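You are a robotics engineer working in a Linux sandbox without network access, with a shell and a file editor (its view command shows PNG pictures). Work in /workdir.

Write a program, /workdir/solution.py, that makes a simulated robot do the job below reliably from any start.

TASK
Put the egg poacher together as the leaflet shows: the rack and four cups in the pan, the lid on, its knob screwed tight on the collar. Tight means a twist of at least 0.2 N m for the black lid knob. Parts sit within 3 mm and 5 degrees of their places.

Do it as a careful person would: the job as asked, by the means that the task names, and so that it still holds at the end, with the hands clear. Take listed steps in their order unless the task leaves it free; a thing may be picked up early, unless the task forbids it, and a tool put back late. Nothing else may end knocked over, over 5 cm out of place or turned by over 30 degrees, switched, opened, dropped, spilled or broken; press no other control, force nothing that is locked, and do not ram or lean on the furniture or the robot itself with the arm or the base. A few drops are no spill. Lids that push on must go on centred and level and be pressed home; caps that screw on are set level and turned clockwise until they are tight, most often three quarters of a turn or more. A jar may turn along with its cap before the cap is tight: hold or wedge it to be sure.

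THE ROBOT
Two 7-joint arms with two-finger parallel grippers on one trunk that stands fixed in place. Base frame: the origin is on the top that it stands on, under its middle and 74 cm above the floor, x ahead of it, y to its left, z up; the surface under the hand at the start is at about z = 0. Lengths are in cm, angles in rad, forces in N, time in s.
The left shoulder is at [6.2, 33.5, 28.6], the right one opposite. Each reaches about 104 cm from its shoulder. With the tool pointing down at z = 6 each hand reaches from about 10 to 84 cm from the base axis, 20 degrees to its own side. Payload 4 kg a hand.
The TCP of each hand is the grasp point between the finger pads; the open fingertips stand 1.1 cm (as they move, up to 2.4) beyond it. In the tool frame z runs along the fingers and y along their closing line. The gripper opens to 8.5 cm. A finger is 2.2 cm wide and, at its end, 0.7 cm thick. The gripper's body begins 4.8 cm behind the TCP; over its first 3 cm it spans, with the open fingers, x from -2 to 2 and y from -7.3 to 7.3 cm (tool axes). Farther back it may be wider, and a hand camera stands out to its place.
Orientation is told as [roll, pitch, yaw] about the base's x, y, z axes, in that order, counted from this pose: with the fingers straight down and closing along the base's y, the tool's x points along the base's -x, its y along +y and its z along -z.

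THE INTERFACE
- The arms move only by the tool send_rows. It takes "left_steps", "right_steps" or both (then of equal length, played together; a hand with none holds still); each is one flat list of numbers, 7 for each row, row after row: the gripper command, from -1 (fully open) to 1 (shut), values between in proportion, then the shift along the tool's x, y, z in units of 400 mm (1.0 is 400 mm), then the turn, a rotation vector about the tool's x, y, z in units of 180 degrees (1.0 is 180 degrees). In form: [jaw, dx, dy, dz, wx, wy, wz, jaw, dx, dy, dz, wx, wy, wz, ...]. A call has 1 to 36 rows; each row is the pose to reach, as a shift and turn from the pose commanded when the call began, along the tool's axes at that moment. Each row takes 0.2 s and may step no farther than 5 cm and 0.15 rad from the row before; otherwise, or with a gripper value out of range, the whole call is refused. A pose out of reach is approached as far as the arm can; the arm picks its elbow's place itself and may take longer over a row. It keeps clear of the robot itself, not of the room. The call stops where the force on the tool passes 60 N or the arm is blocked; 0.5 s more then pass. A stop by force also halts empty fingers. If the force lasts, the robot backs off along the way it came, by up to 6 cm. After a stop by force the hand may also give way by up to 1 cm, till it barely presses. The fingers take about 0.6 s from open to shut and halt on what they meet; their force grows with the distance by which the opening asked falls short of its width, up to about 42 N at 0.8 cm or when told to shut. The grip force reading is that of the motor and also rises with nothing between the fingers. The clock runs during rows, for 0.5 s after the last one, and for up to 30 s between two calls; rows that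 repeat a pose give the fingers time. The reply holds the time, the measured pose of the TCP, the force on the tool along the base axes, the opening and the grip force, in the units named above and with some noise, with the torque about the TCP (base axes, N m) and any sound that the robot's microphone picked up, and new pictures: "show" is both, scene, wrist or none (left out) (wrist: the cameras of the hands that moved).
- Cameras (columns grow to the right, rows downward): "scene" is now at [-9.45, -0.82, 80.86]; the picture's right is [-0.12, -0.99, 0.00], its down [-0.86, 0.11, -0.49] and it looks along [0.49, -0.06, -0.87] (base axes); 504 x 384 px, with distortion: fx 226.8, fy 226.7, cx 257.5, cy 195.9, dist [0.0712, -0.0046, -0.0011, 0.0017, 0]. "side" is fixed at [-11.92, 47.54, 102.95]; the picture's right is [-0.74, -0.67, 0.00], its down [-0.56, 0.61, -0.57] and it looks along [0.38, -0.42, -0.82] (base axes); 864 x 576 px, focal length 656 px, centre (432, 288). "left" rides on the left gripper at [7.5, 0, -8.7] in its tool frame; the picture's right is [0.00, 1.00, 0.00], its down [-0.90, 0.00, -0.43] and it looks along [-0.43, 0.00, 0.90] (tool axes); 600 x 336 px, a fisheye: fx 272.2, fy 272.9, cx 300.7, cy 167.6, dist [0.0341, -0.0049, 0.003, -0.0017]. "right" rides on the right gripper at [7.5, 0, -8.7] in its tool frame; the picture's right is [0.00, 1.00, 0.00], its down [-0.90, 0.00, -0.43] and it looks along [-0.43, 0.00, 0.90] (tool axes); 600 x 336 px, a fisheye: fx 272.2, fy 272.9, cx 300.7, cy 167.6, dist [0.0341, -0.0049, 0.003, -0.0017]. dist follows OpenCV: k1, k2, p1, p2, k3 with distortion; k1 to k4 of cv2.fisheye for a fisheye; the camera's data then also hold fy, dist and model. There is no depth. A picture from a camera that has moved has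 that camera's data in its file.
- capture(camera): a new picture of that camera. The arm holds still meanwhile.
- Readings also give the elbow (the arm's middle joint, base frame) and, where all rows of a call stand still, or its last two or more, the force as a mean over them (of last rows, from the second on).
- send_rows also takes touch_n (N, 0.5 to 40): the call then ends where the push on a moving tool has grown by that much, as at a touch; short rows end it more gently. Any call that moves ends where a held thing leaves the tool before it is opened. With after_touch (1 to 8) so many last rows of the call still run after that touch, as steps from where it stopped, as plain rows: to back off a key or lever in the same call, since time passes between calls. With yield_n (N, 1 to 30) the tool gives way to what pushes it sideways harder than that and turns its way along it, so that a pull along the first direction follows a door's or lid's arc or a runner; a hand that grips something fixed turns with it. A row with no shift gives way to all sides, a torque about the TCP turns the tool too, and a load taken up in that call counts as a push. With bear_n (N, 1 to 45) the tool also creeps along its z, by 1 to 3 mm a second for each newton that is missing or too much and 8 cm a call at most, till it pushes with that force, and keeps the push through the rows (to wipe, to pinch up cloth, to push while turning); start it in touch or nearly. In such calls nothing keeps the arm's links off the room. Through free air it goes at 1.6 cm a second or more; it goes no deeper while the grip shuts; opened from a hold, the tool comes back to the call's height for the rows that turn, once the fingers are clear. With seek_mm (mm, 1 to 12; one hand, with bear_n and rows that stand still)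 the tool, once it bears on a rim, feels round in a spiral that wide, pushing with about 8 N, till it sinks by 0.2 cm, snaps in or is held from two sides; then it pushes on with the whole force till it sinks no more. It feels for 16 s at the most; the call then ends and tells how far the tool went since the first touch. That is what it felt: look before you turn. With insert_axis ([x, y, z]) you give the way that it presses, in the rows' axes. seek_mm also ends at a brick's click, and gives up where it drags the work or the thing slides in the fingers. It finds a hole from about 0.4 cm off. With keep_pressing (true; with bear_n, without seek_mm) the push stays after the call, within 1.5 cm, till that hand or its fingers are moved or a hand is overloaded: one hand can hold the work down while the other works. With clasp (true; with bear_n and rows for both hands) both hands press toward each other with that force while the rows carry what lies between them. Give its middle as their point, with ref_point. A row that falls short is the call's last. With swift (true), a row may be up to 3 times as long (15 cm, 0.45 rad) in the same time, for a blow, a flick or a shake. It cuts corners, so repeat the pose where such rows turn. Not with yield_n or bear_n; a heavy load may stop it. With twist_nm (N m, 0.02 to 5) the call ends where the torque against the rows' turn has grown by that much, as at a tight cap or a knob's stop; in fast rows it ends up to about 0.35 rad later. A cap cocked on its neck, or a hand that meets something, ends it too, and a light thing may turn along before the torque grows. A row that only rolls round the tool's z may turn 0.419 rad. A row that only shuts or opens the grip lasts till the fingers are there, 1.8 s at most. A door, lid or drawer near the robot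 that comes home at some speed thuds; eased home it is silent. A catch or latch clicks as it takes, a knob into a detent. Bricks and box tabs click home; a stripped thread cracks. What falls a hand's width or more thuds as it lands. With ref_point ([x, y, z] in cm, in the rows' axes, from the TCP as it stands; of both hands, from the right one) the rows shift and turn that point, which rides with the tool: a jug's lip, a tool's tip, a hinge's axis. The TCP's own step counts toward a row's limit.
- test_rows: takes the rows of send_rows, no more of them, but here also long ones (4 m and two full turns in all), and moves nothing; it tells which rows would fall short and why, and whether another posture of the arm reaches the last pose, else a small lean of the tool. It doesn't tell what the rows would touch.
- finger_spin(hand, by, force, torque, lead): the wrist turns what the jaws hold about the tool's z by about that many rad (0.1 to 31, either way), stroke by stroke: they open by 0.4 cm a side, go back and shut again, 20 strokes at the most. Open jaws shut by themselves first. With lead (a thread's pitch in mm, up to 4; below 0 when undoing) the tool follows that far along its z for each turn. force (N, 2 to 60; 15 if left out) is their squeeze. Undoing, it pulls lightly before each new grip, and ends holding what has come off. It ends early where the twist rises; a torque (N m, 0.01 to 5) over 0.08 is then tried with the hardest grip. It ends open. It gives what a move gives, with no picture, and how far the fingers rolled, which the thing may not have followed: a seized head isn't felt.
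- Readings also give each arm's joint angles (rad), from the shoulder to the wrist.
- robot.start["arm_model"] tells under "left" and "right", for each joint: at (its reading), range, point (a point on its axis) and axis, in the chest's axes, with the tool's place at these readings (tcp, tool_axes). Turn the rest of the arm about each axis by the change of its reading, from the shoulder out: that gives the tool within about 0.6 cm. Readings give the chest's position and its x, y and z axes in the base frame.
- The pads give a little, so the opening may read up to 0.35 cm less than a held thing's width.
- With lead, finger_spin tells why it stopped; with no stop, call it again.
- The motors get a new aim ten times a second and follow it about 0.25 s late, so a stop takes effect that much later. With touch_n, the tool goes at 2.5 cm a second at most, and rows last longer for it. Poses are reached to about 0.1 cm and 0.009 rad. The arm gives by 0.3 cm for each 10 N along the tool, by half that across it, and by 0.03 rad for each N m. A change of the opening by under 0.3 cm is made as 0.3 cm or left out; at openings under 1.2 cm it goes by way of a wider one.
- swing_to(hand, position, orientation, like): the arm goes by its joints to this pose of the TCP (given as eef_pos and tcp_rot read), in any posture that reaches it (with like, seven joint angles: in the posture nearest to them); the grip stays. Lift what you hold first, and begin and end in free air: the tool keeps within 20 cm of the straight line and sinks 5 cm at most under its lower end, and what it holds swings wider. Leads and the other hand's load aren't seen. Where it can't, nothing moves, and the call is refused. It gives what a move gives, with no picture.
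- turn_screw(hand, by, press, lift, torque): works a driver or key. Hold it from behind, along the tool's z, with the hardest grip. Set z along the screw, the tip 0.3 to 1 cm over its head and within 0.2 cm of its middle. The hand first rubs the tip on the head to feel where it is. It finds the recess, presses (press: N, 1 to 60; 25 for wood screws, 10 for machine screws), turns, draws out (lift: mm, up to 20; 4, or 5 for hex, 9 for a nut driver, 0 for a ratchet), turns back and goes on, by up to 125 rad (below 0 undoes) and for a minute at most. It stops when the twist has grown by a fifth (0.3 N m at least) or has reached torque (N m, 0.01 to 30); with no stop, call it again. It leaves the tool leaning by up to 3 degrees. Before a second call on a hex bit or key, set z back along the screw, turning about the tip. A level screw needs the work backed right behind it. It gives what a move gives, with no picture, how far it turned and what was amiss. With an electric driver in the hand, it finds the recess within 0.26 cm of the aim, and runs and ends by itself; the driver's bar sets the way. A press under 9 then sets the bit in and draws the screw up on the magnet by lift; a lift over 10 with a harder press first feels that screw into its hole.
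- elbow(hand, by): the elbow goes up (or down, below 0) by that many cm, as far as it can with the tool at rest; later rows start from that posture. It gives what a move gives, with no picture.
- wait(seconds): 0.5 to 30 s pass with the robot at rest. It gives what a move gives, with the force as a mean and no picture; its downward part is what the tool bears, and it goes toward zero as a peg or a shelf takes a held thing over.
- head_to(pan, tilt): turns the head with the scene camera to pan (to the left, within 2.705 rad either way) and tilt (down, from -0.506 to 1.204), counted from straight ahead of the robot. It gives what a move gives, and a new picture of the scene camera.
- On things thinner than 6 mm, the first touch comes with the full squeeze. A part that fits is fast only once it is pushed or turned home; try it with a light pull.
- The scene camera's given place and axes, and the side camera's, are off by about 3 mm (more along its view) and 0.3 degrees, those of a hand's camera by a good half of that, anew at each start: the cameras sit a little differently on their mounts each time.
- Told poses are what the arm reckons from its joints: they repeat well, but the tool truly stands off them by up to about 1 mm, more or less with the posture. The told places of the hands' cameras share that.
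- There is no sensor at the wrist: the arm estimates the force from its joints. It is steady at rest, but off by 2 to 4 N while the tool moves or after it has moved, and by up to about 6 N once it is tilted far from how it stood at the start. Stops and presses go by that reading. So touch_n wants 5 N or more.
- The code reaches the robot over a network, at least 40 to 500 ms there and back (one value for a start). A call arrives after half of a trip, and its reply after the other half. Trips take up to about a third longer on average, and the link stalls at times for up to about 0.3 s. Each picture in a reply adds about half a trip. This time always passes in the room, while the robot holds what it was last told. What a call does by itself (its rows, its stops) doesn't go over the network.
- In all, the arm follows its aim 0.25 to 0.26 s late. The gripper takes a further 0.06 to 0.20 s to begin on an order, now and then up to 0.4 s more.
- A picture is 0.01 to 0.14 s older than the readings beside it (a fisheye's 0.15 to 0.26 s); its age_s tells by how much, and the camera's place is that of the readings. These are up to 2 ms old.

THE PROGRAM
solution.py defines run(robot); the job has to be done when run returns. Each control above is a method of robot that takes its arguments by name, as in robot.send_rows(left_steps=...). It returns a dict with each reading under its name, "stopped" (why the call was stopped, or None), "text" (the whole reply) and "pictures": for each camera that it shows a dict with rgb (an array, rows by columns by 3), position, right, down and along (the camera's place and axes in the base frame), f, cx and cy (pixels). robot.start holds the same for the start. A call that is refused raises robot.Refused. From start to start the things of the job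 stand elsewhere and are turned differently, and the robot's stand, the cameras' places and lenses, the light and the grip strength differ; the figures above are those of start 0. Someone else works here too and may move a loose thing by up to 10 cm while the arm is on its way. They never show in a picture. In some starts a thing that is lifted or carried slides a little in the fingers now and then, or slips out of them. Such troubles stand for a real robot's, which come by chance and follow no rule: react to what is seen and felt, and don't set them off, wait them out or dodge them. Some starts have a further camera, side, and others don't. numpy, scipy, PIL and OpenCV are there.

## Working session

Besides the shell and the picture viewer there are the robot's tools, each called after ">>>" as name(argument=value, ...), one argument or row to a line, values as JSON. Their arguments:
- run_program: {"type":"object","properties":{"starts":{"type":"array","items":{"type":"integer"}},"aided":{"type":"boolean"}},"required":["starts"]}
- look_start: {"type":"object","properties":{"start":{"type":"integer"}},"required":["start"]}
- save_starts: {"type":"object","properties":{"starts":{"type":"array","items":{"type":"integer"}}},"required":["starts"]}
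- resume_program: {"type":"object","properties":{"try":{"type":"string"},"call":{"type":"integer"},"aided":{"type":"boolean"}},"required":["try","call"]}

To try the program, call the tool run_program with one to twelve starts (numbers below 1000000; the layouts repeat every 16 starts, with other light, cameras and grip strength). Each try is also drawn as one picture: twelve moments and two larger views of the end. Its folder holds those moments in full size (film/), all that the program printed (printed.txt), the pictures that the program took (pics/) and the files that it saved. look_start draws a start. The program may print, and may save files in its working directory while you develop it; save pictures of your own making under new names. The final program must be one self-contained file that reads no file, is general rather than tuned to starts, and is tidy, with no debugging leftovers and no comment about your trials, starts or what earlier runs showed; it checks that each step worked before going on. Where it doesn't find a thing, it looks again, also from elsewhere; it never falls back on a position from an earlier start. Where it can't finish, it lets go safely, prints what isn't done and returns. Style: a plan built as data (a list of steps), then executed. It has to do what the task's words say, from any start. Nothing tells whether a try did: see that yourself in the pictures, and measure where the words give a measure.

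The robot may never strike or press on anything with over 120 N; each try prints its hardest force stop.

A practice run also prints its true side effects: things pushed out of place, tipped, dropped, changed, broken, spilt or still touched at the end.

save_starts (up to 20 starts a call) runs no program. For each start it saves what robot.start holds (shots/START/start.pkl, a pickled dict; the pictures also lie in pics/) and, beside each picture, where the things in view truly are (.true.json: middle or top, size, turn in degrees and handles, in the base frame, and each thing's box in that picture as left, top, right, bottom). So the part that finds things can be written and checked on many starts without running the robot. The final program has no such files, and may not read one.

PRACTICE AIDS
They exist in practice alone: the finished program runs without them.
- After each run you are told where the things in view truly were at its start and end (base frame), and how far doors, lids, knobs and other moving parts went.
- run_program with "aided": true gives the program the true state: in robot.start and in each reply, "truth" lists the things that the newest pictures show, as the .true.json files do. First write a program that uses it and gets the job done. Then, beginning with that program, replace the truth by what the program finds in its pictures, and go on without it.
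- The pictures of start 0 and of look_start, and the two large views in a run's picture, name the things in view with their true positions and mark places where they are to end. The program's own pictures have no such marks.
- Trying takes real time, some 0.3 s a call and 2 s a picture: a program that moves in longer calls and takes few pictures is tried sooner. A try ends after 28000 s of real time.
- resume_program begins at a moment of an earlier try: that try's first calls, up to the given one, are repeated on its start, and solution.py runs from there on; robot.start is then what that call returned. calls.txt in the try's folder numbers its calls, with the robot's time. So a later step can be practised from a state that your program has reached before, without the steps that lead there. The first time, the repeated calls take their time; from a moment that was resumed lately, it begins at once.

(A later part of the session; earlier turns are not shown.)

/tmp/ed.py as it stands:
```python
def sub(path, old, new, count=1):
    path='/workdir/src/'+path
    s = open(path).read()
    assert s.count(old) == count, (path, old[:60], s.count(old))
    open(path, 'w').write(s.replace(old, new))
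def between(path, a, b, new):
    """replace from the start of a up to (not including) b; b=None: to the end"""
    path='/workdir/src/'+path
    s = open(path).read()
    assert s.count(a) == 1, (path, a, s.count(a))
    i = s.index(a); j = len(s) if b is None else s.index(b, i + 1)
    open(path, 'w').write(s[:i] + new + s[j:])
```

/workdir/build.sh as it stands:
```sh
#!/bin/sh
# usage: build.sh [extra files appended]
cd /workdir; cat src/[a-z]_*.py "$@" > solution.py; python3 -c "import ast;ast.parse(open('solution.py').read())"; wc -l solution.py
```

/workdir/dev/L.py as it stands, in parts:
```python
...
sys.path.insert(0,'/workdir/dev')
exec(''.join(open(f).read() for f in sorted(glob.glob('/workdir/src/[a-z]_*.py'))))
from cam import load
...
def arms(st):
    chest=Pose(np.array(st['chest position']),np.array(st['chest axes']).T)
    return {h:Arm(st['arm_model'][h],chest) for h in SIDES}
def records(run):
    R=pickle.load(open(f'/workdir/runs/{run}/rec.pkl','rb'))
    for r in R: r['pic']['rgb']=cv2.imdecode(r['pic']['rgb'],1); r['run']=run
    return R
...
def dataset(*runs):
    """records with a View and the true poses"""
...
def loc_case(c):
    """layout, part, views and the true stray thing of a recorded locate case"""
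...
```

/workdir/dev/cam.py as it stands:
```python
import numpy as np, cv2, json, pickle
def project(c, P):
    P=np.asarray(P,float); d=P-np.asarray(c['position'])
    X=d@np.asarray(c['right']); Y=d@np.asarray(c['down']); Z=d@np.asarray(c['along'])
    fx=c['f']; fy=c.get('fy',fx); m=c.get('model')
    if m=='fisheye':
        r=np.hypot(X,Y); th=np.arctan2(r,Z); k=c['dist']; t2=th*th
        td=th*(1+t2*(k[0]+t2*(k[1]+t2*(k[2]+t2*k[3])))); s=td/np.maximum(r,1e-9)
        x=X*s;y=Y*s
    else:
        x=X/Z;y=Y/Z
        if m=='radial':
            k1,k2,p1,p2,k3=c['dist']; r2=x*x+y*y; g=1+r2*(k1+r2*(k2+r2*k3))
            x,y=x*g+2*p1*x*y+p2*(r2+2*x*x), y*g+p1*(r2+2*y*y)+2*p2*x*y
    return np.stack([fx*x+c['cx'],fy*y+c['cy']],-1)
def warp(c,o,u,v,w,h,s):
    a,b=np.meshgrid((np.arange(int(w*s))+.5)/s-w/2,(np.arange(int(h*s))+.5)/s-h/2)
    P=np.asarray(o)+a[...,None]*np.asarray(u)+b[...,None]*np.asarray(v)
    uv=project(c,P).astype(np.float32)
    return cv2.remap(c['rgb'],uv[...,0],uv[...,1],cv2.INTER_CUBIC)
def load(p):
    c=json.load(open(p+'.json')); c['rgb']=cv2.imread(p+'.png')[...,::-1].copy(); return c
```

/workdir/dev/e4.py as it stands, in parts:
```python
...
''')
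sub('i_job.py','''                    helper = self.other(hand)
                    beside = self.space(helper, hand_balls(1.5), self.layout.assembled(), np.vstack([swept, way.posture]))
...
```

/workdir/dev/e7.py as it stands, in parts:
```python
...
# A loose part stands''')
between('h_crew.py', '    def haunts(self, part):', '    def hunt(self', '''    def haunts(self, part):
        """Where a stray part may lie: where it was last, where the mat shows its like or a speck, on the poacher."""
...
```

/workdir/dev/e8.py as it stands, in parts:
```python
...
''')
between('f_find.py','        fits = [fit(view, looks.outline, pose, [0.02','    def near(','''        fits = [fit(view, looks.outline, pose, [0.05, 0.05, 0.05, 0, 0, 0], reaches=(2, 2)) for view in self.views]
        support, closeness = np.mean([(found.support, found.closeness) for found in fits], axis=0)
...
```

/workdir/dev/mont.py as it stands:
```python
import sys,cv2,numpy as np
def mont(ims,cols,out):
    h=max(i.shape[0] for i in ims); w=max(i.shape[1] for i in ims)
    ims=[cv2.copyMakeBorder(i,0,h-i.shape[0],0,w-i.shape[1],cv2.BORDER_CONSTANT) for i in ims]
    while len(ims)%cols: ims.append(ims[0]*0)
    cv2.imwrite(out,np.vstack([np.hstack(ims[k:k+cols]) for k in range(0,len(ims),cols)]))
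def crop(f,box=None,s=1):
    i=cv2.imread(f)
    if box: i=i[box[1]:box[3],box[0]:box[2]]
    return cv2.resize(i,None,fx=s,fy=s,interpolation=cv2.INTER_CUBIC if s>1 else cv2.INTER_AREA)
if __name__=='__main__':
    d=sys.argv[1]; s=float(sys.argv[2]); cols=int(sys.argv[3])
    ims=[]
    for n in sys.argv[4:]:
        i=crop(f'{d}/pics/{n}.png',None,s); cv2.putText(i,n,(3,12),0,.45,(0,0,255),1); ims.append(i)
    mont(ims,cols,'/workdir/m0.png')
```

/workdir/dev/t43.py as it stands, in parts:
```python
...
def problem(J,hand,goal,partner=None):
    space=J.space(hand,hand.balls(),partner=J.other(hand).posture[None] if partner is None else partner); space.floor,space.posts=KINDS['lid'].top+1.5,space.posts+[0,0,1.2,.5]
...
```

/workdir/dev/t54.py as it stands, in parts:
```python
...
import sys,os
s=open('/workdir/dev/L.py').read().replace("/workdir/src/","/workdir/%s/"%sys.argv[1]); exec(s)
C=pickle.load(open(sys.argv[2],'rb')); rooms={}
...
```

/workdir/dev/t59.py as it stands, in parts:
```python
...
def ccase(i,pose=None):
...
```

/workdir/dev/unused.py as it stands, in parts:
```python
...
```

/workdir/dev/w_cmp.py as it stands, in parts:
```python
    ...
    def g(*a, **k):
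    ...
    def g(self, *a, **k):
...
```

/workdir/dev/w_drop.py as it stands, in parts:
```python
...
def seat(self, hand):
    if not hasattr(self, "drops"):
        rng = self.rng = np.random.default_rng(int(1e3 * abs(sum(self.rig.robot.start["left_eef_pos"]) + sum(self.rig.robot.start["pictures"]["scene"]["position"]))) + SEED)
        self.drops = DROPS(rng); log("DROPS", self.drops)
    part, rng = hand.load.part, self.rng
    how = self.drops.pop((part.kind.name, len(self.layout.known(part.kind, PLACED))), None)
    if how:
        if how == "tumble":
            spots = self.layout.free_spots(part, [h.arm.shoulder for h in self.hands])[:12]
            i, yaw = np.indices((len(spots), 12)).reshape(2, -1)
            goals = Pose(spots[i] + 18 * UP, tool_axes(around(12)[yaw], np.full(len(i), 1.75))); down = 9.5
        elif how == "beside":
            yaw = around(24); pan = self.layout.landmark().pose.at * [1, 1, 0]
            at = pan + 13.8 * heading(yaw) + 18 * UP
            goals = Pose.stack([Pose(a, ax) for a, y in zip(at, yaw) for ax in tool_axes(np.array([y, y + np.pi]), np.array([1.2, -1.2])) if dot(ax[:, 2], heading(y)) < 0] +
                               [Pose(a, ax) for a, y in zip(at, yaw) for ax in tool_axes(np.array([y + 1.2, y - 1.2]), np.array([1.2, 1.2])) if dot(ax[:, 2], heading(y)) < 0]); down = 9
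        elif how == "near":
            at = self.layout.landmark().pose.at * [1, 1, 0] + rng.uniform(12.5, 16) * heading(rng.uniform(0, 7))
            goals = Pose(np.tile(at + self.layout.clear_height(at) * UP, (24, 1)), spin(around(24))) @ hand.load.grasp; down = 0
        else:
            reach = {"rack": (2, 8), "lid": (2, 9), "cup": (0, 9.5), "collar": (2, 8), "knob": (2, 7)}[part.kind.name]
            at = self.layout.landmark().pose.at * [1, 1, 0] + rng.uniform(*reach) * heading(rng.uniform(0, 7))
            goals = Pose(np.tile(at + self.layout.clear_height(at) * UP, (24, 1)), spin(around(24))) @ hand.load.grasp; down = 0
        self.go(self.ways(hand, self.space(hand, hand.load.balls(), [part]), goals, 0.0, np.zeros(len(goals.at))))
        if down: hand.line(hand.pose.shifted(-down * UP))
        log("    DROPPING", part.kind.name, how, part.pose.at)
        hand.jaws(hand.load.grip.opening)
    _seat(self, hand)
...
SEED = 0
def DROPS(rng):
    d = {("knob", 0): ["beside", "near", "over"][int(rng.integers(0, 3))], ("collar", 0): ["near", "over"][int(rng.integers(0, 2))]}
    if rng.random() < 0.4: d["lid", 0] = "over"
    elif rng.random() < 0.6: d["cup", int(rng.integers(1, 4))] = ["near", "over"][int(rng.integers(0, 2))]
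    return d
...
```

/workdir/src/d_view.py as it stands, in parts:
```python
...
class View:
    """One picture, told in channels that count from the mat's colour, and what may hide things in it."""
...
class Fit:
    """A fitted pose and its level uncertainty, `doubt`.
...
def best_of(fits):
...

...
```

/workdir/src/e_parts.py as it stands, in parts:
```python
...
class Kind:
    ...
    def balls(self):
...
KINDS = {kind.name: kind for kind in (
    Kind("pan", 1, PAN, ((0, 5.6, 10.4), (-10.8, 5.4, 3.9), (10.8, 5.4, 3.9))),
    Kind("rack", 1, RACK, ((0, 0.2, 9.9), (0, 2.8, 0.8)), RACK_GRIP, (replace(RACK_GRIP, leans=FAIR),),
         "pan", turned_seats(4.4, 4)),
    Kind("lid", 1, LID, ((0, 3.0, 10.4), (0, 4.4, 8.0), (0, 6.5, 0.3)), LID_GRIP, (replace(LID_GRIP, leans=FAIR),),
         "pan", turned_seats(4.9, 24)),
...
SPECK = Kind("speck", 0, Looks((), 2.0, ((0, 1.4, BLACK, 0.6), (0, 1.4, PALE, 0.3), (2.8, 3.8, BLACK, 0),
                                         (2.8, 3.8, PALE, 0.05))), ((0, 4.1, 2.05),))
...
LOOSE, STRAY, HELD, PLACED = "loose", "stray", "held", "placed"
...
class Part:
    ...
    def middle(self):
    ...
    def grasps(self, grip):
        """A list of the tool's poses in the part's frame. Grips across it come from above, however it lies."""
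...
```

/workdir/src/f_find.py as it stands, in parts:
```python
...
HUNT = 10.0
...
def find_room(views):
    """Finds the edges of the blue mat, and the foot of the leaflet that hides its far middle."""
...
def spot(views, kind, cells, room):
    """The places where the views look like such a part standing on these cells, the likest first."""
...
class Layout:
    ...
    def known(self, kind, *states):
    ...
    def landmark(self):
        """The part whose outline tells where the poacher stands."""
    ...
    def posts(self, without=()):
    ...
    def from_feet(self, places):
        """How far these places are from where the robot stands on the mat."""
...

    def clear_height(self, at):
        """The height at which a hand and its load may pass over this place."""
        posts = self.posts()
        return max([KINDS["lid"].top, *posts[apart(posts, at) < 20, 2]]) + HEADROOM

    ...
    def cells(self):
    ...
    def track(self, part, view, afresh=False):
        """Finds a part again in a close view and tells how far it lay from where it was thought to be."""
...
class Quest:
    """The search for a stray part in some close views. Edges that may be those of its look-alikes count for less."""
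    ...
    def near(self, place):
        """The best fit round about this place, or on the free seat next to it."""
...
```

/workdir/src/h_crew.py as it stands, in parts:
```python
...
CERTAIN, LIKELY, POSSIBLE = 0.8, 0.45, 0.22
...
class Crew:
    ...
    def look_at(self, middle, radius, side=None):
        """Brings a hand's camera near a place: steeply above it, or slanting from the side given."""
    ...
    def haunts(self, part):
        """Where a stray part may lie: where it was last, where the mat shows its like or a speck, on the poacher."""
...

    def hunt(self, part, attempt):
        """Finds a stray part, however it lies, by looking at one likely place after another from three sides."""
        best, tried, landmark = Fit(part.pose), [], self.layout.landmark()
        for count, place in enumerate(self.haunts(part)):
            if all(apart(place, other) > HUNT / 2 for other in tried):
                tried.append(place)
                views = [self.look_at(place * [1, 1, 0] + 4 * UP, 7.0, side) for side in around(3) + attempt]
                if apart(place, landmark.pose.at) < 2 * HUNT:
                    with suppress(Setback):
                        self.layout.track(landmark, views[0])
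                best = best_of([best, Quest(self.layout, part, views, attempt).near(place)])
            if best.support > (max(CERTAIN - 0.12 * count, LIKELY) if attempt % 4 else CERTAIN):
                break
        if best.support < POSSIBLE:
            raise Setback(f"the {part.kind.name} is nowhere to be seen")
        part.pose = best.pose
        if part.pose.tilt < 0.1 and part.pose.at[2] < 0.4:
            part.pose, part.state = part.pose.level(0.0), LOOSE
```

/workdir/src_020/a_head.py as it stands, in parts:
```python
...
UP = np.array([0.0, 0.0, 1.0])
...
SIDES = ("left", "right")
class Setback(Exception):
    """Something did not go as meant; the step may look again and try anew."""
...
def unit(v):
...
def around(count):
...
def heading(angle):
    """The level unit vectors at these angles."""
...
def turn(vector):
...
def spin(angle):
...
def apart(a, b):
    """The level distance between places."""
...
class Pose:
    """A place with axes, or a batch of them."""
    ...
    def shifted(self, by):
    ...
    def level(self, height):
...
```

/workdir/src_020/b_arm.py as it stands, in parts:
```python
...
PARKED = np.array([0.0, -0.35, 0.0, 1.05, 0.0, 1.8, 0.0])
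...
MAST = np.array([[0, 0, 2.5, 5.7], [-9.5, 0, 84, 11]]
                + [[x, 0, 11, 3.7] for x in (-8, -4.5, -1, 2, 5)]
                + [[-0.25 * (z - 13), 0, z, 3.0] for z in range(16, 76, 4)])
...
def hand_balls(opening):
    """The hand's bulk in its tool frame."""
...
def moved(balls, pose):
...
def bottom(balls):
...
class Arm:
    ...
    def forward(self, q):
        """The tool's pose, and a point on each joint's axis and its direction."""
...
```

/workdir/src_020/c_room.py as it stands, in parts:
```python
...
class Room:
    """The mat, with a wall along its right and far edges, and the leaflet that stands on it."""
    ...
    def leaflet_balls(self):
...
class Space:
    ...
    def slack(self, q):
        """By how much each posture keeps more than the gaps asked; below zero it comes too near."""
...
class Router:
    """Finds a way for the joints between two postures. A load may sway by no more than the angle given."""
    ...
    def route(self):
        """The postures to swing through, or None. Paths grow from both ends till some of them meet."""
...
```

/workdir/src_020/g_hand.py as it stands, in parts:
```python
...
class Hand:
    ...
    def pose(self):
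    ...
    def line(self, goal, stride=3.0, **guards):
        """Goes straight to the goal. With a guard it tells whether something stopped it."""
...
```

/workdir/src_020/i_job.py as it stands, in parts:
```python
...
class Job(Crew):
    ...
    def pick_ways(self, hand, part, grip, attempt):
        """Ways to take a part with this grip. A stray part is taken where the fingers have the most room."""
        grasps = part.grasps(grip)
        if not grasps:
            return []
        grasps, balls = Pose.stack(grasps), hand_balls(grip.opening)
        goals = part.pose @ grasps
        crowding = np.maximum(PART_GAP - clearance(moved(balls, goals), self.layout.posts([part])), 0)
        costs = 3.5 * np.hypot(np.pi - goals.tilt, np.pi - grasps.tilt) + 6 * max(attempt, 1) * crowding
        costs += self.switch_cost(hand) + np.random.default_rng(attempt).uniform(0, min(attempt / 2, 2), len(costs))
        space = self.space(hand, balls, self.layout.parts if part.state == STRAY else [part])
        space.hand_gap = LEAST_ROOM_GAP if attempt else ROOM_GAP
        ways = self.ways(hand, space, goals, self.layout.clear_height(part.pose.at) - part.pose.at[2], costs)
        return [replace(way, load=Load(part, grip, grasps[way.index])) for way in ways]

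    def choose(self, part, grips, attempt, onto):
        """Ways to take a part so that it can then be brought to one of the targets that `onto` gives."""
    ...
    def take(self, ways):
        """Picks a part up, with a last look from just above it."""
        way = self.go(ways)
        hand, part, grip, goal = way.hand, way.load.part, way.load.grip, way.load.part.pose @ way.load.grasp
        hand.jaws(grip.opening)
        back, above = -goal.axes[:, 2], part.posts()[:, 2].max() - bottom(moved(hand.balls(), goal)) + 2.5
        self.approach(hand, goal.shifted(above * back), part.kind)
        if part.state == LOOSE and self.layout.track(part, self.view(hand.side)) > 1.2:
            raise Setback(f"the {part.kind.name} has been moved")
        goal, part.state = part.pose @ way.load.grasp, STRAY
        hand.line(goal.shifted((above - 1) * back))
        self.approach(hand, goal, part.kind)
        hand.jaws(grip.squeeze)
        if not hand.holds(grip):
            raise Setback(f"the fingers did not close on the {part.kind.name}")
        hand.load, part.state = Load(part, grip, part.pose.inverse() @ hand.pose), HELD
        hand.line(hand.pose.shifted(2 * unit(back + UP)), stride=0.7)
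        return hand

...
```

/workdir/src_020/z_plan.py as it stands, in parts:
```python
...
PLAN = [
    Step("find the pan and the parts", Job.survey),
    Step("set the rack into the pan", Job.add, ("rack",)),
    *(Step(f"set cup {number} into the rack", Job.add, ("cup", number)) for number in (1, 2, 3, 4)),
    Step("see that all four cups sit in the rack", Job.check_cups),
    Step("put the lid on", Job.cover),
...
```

```bash
cd /workdir/dev && export OMP_NUM_THREADS=1 OPENBLAS_NUM_THREADS=1 && cat > t60.py <<'EOF'
from t59 import *
rng=np.random.default_rng(0)
R=records('021_start131')
st=[r for r in R if r['n']==378][0]['state']
print(st['left_joint angles'],st['right_joint angles'],PARKED)
for k in range(4):
    ax=spin(rng.uniform(0,7))@turn([.24,0,0])@spin(rng.uniform(0,7)); J,p=ccase(42,Pose(np.array([42.08,-15.2,9.52])-.45*ax[:,2],ax))
    J.rig.state.update(st)
    print([(q.kind.name,q.state,q.pose.at.round(1).tolist()) for q in J.layout.parts] if not k else '',J.layout.room)
    W=sorted(J.choose(p,p.kind.rough_grips,6+k,J.onto_mat),key=lambda w:w.cost); print(len(W))
    for w in W[:2]:
        sp,a,b=problem(J,w.hand,w.posture); g=w.hand.arm.forward(b[None])[0][0]
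        print(w.hand.side,'%.1f'%w.cost,g.at,'lean %.2f'%(np.pi-g.tilt),sp.slack(np.array([a,b])),Router(sp,a,b,np.pi).route() is not None)
EOF
python3 t60.py; sed -n 300,313p ../runs/021_start131/log.txt | cut -c1-170; grep -n "^37[0-9]" ../runs/021_start131/calls.txt | cut -c1-120
```

```text
[0.017, -0.347, 0.0, 1.045, 0.014, 1.805, -0.012] [0.012, -0.349, 0.002, 1.049, 0.007, 1.801, -0.003] [ 0.   -0.35  0.    1.05  0.    1.8   0.  ]
[('pan', 'placed', [38.1, -16.7, 0.0]), ('rack', 'placed', [38.1, -16.7, 4.4]), ('lid', 'placed', [38.1, -16.7, 4.9]), ('cup', 'placed', [34.2, -13.1, 2.1]), ('cup', 'placed', [42.0, -20.3, 2.1]), ('cup', 'placed', [34.5, -20.6, 2.1]), ('cup', 'placed', [41.6, -12.8, 2.1]), ('collar', 'stray', [42.2, -15.2, 9.1]), ('knob', 'loose', [19.2, -52.2, 0.0])] Room(right=np.float64(-76.5), left=np.float64(43.5), near=np.float64(-9.0), far=np.float64(79.0), leaflet=array([ 57.5, -15.5,   0. ]))
65
left 13.7 [ 41.87 -15.13  17.95] lean 0.45 [17.21  4.58] True
right 13.8 [ 41.87 -15.13  17.95] lean 0.45 [17.18  4.58] True
 Room(right=np.float64(-76.5), left=np.float64(43.5), near=np.float64(-9.0), far=np.float64(79.0), leaflet=array([ 57.5, -15.5,   0. ]))
88
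left 19.7 [ 42.12 -14.95  17.95] lean 0.45 [17.21  3.83] True
right 19.8 [ 42.12 -14.95  17.95] lean 0.45 [17.18  3.83] True
 Room(right=np.float64(-76.5), left=np.float64(43.5), near=np.float64(-9.0), far=np.float64(79.0), leaflet=array([ 57.5, -15.5,   0. ]))
60
left 19.8 [ 41.93 -15.37  17.95] lean 0.45 [17.21  4.11] True
left 19.9 [ 41.93 -15.37  17.95] lean 0.45 [17.21  4.11] True
 Room(right=np.float64(-76.5), left=np.float64(43.5), near=np.float64(-9.0), far=np.float64(79.0), leaflet=array([ 57.5, -15.5,   0. ]))
54
left 22.1 [ 41.89 -15.06  17.95] lean 0.45 [17.21  4.37] True
right 22.2 [ 41.89 -15.06  17.95] lean 0.45 [17.18  4.37] True
    gauge collar true [ 17.   -41.8    1.95] belief-true [-0.03 -0.03  0.43] yaw 0.0 tilt 2.2 / 179 moved [ 0.04 -0.16  0.37] fits (0.79 0.81 0.06)
356 741.5 send_ l 3  [17.03, -41.33, 12.74] [-0.007, 0.148, 1.311] w 4.03 31.1 F [-1.1, 0.7, -1.7] Mz 0.05  
357 744.6 swing l 0.01  [42.18, -14.78, 17.52] [-0.005, 0.185, 1.305] w 4.03 30.9 F [-1.0, 0.9, -1.1] Mz 0.01  
    DROPPING collar over [ 42.04 -15.26  15.45]
358 745.6 send_ l 1  [42.15, -14.8, 17.48] [-0.005, 0.185, 1.305] w 5.63 0.0 F [-1.3, 0.6, -0.9] Mz 0.06  
!!!!! SETBACK the collar slipped out of the fingers
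359 748.7 swing l 0.0  [35.26, -15.29, 20.68] [0.0, -0.298, 0.002] w 5.63 0.0 F [-0.3, 2.1, 0.9] Mz -0.24  
360 749.9 send_ l 1  [35.25, -15.3, 20.68] [0.0, -0.298, 0.0] w 8.51 0.0 F [-0.5, 2.3, 1.0] Mz -0.23  
363 757.3 swing l 0.02  [30.29, 32.84, 67.38] [0.0, 0.639, -3.138] w 8.51 0.1 F [-0.1, 0.0, -0.8] Mz -0.01  
364 760.9 swing r 0.01  [45.41, -21.08, 20.6] [0.0, -0.299, 2.093] w 8.51 0.0 F [-1.2, -1.5, -1.2] Mz -0.21  
367 766.0 swing r 0.02  [47.78, -11.9, 20.69] [0.0, -0.298, -2.616] w 8.51 0.1 F [-0.9, -1.5, -1.7] Mz -0.19  
    track lid true [ 38.   -16.7    4.95] belief-true [ 0.06 -0.01 -0.05] yaw 0.0 tilt 0.0 / 0 moved [-0.04 -0.    0.  ] fits (0.87 0.80 0.02)
    locate collar near [ 42.01 -15.28   0.  ] support 0.75 mid [ 42.08 -15.2    9.52] tilt/yaw [14. 87.] true ([42.1, -15.2, 9.6], 175, -168.0)
370 790.6 swing r 0.01  [30.34, -32.92, 67.44] [0.002, 0.642, -3.138] w 8.51 0.0 F [0.6, -2.2, -0.5] Mz 0.2  
370:370 790.6 s swing_to
371:371 791.7 s wait
372:372 791.8 s capture
373:373 792.9 s wait
374:374 793.0 s capture
375:375 794.1 s wait
376:376 794.2 s capture
377:377 795.3 s wait
378:378 795.4 s capture
379:379 800.8 s swing_to
```

```bash
cd /workdir/dev && export OMP_NUM_THREADS=1 OPENBLAS_NUM_THREADS=1 && cat > t61.py <<'EOF'
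from t59 import *
J,p=ccase(42); D=[r for r in dataset('021_start131') if 372<=r['n']<=378]; V=[r['view'] for r in D]
for v in V: v.balls=np.vstack([v.balls,J.layout.room.leaflet_balls()])
for kind,gap in ((p.kind,-1),(SPECK,2.5)):
    P=spot(V,kind,J.layout.cells(),J.layout.room)[0]; P=P[(J.layout.gap(P,[p])>gap)&(J.layout.from_feet(P)>1)][:2]
    for at in P:
        try: J.go=lambda ways,alone=True:(print(kind.name,at,'ways',len(ways)),1/0); J.look_at(at+4*UP,7.,0.)
        except ZeroDivisionError: pass
EOF
python3 t61.py
cat > e9.py <<'EOF'
from ed import *
between('h_crew.py','    def hunt(self',None,'''    def examine(self, part, place, attempt):
        """The best fit for a stray part about one place, which is looked at from three sides."""
        views = [self.look_at(place * [1, 1, 0] + 4 * UP, 7.0, side) for side in around(3) + attempt]
        if apart(place, self.layout.landmark().pose.at) < 2 * HUNT:
            with suppress(Setback):
                self.layout.track(self.layout.landmark(), views[0])
        return Quest(self.layout, part, views, attempt).near(place)

    def hunt(self, part, attempt):
        """Finds a stray part, however it lies, by examining one likely place after another."""
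        best, tried = Fit(part.pose), []
        for count, place in enumerate(self.haunts(part)):
            if all(apart(place, other) > HUNT / 2 for other in tried):
                tried.append(place)
                with suppress(Setback):
                    best = best_of([best, self.examine(part, place, attempt)])
            if best.support > (max(CERTAIN - 0.12 * count, LIKELY) if attempt % 4 else CERTAIN):
                break
        if best.support < POSSIBLE:
            raise Setback(f"the {part.kind.name} is nowhere to be seen")
        part.pose = best.pose
        if part.pose.tilt < 0.1 and part.pose.at[2] < 0.4 and not self.layout.tucked(part):
            part.pose, part.state = part.pose.level(0.0), LOOSE
''')
sub('f_find.py','''    def clear_height(self, at):''','''    def tucked(self, part):
        """Whether a small part lies under a handle of the pan."""
        return part.kind.onto == "lid" and part.middle[2] < 3 and self.gap(part.middle, [part]) < part.kind.radius - 1

    def clear_height(self, at):''')
sub('i_job.py','''        costs = 3.5 * np.hypot(np.pi - goals.tilt, np.pi - grasps.tilt) + 6 * max(attempt, 1) * crowding
''','''        costs = 3.5 * np.hypot(np.pi - goals.tilt, np.pi - grasps.tilt) + 6 * max(attempt, 1) * crowding
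        if self.layout.tucked(part):
            costs = 20 * goals.axes[..., 2] @ unit((part.middle - self.layout.landmark().pose.at) * [1, 1, 0])
''')
sub('i_job.py','''        back, above = -goal.axes[:, 2], part.posts()[:, 2].max() - bottom(moved(hand.balls(), goal)) + 2.5
''','''        back, tucked = -goal.axes[:, 2], self.layout.tucked(part)
        above = part.posts()[:, 2].max() - bottom(moved(hand.balls(), goal)) + (6.0 if tucked else 2.5)
''')
sub('i_job.py','''        hand.line(hand.pose.shifted(2 * unit(back + UP)), stride=0.7)
''','''        hand.line(hand.pose.shifted(5 * back if tucked else 2 * unit(back + UP)), stride=0.7)
''')
sub('i_job.py','''A stray part is taken where the fingers have the most room."""''','''A stray part is taken where the fingers have the most room.

        Under a handle, that is from outside and as nearly level as may be.
        """''')
EOF
python3 e9.py; cat > t62.py <<'EOF'
from t59 import *
for i in (27,30,56,70,23):
    J,p=ccase(i); print(i,J.layout.tucked(p),p.pose.at,J.layout.landmark().pose.at,'gap %.1f'%J.layout.gap(p.middle,[p]))
    W=sorted(J.choose(p,p.kind.rough_grips,2,J.onto_mat),key=lambda w:w.cost)
    out=unit((p.middle-J.layout.landmark().pose.at)*[1,1,0])
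    for w in W[:2]:
        g=p.pose@w.load.grasp; print('   ',len(W),w.hand.side,'%.1f'%w.cost,'lean %.2f'%(np.pi-g.tilt),'outward %.2f'%(-g.axes[:,2]@out),g.at)
EOF
python3 t62.py
```

```text
collar [ 75.  -38.5   0. ] ways 0
speck [ 33. -30.   0.] ways 424
speck [ 45.5 -27.5   0. ] ways 373
27 False [ 23.5  -19.4    0.05] [ 35.34 -20.42   4.9 ] gap 1.5
    58 left 3.3 lean 0.15 outward 0.15 [ 23.22 -19.37   2.5 ]
    58 left 3.3 lean 0.15 outward 0.15 [ 23.22 -19.37   2.5 ]
30 True [34.1  -8.7   0.05] [ 35.16 -20.67   4.9 ] gap -2.4
    48 right -14.4 lean 1.02 outward 0.85 [33.88 -7.56  2.23]
    48 right -14.2 lean 1.02 outward 0.85 [33.88 -7.56  2.23]
56 True [40.5  -3.9   0.95] [39.05  9.86  4.9 ] gap -0.7
    47 right -3.6 lean 1.02 outward 0.80 [41.03 -4.94  2.33]
    47 right -3.2 lean 1.02 outward 0.80 [41.03 -4.94  2.33]
70 True [35.21 12.32  2.12] [35.58 -0.14  4.9 ] gap -2.4
    63 left -0.4 lean 1.09 outward 0.80 [36.1  13.    3.58]
    63 left -0.4 lean 1.04 outward 0.80 [35.77 13.    3.74]
23 True [ 47.27 -10.87   2.  ] [ 36.31 -10.     4.9 ] gap -2.9
    80 right -2.3 lean 0.45 outward 0.43 [ 47.88 -11.05   4.17]
    80 right -2.1 lean 0.45 outward 0.43 [ 47.88 -11.05   4.17]
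```

```bash
cd /workdir/dev && export OMP_NUM_THREADS=1 OPENBLAS_NUM_THREADS=1 && cat > mkother.py <<'EOF'
from L import *
out=[]; rooms={}
for f in ('loc16','loc17','loc20a','loc20b','loc21a','loc21b'):
    for c in pickle.load(open(f+'.pkl','rb')):
        if c['kind']=='collar': continue
        lay,part,views,t=loc_case(c)
        if not t or apart(t['centre'],c['place'])>9: continue
        key=(c['run'],c['kind'],tuple(np.round(np.array(t['centre'])/2)),t['tilt']//20)
        if any(o['key']==key for o in out): continue
        if c['run'] not in rooms:
            R=records(c['run']); A=arms(R[0]['state']); st=R[0]['state']; B=[MAST]
            for h in SIDES: B+=[A[h].base,*(b[0] for b in A[h].balls(np.array([st[h+'_joint angles']]),hand_balls(8.5)))]
            rooms[c['run']]=vars(find_room([View(r['pic'],np.vstack(B)) for r in R[:4] if r['n']==0]))
        c['key']=key; c['room']=rooms[c['run']]; c['hard']=t['centre'][2]>3.6 or t['tilt']>10 or apart(t['centre'],lay.parts[0].pose.at)<15; out.append(c)
out=[c for i,c in enumerate(out) if c['hard'] or i%6==0]
pickle.dump(out,open('other.pkl','wb'))
from collections import Counter; print(len(out),Counter(c['kind'] for c in out))
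EOF
python3 mkother.py; cat > t63.py <<'EOF'
import sys
exec(open('/workdir/dev/L.py').read().replace("/workdir/src/","/workdir/%s/"%sys.argv[1]))
C=pickle.load(open('other.pkl','rb'))
ids=range(int(sys.argv[2]),len(C),2) if sys.argv[2] in '01' else map(int,sys.argv[2].split(','))
for i in ids:
    c=C[i]; lay,part,views,t=loc_case(c); lay.room=Room(**c['room'])
    f=Quest(lay,part,views,0).near(c['place']); mid=f.pose.place([part.kind.top/2*UP])[0]; d=np.linalg.norm(mid-t['centre'])
    print(i,c['kind'],'OK ' if d<.5 and abs(np.degrees(f.pose.tilt)-t['tilt'])<9 else 'BAD','sup %.2f d %.2f tilt %.0f/%s z %.1f/%.1f r %.1f'%(f.support,d,np.degrees(f.pose.tilt),t['tilt'],mid[2],t['centre'][2],apart(t['centre'],lay.parts[0].pose.at)),flush=True)
EOF
nohup sh -c 'python3 t63.py src 0 > o0 & python3 t63.py src 1 > o1; wait; echo done > o_done' >/dev/null 2>&1 &
sleep 1; rm -f o_done
```

```text
81 Counter({'cup': 40, 'knob': 24, 'rack': 10, 'lid': 7})
```

```bash
cd /workdir/dev && for i in $(seq 170); do [ -f o_done ] && break; sleep 10; done; cat o0 o1 | wc -l; grep -c OK o0 o1; grep -h BAD o0 o1 | sort -n
```

```text
Still running in the background as job /tmp/bash_jobs.1000/482d1d0d926e (pid 10492).
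```

```bash
cat /tmp/bash_jobs.1000/482d1d0d926e/stdout; cd /workdir/dev; export OMP_NUM_THREADS=1 OPENBLAS_NUM_THREADS=1; cat o0 o1 > new_other.txt; B=$(grep -h BAD o0 o1 | awk '{print $1}' | sort -n); A1=$(echo "$B" | awk 'NR%2' | paste -sd,); A2=$(echo "$B" | awk 'NR%2==0' | paste -sd,); echo "old code on these:"; timeout 500 python3 t63.py src_020 $A1, 2>/dev/null > o0 & timeout 500 python3 t63.py src_020 $A2, 2>/dev/null > o1; wait; sort -n o0 o1
```

```text
81
o0:40
o1:38
15 cup BAD sup 0.45 d 0.94 tilt 38/30 z 7.5/6.7 r 5.0
71 lid BAD sup 0.40 d 0.98 tilt 17/22 z 7.3/6.7 r 12.4
74 lid BAD sup 0.46 d 0.57 tilt 16/24 z 7.3/7.0 r 10.6
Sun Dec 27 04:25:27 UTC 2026
old code on these:
15 cup BAD sup 0.44 d 0.96 tilt 36/30 z 7.5/6.7 r 5.0
71 lid BAD sup 0.41 d 0.93 tilt 19/22 z 7.1/6.7 r 12.4
74 lid BAD sup 0.45 d 0.62 tilt 16/24 z 7.4/7.0 r 10.6
```

```bash
cd /workdir && cp -r src src_021 && python3 - <<'EOF'
s=open('dev/w_drop.py').read()
s=s.replace('''how = self.drops.pop((part.kind.name, len(self.layout.known(part.kind, PLACED))), None)''','''how = (self.drops.get(part.kind.name) or [None]).pop()''')
s=s.replace('''        elif how == "near":''','''        elif how == "handle":
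            pan = self.layout.known(KINDS["pan"])[0].pose
            at = pan.at * [1, 1, 0] + rng.uniform(8.5, 10.5) * heading(pan.yaw + np.pi * rng.integers(0, 2) + rng.uniform(-.2, .2))
            goals = Pose(np.tile(at + self.layout.clear_height(at) * UP, (24, 1)), spin(around(24))) @ hand.load.grasp; down = 0
        elif how == "near":''')
s=s[:s.index('def DROPS')]+'''def DROPS(rng):
    return {"collar": ["over", "handle"], "knob": ["handle"]}
PLAN.pop()
'''
s=s.replace('"collar": (2, 8)','"collar": (6, 9)')
open('dev/w_drop3.py','w').write(s)
EOF
./build.sh dev/w_log.py dev/w_cmp.py dev/w_drop3.py; cd dev; timeout 300 python3 fake.py 5 2>&1 | tail -2 | cut -c1-100; python3 unused.py; awk 'length>120' ../src/*.py
```

```text
2003 solution.py
5 The egg poacher is put together.
   sim 610s cpu 18s swings 40 l2.5 r2.4 l0.7 l0.9 l0.3 [rack l 0.00] l1.0 l1.6 l1.3 [cup l 0.00] l1.
arg DROPS rng
def __getitem__
def __matmul__
arg withdraw attempt
```

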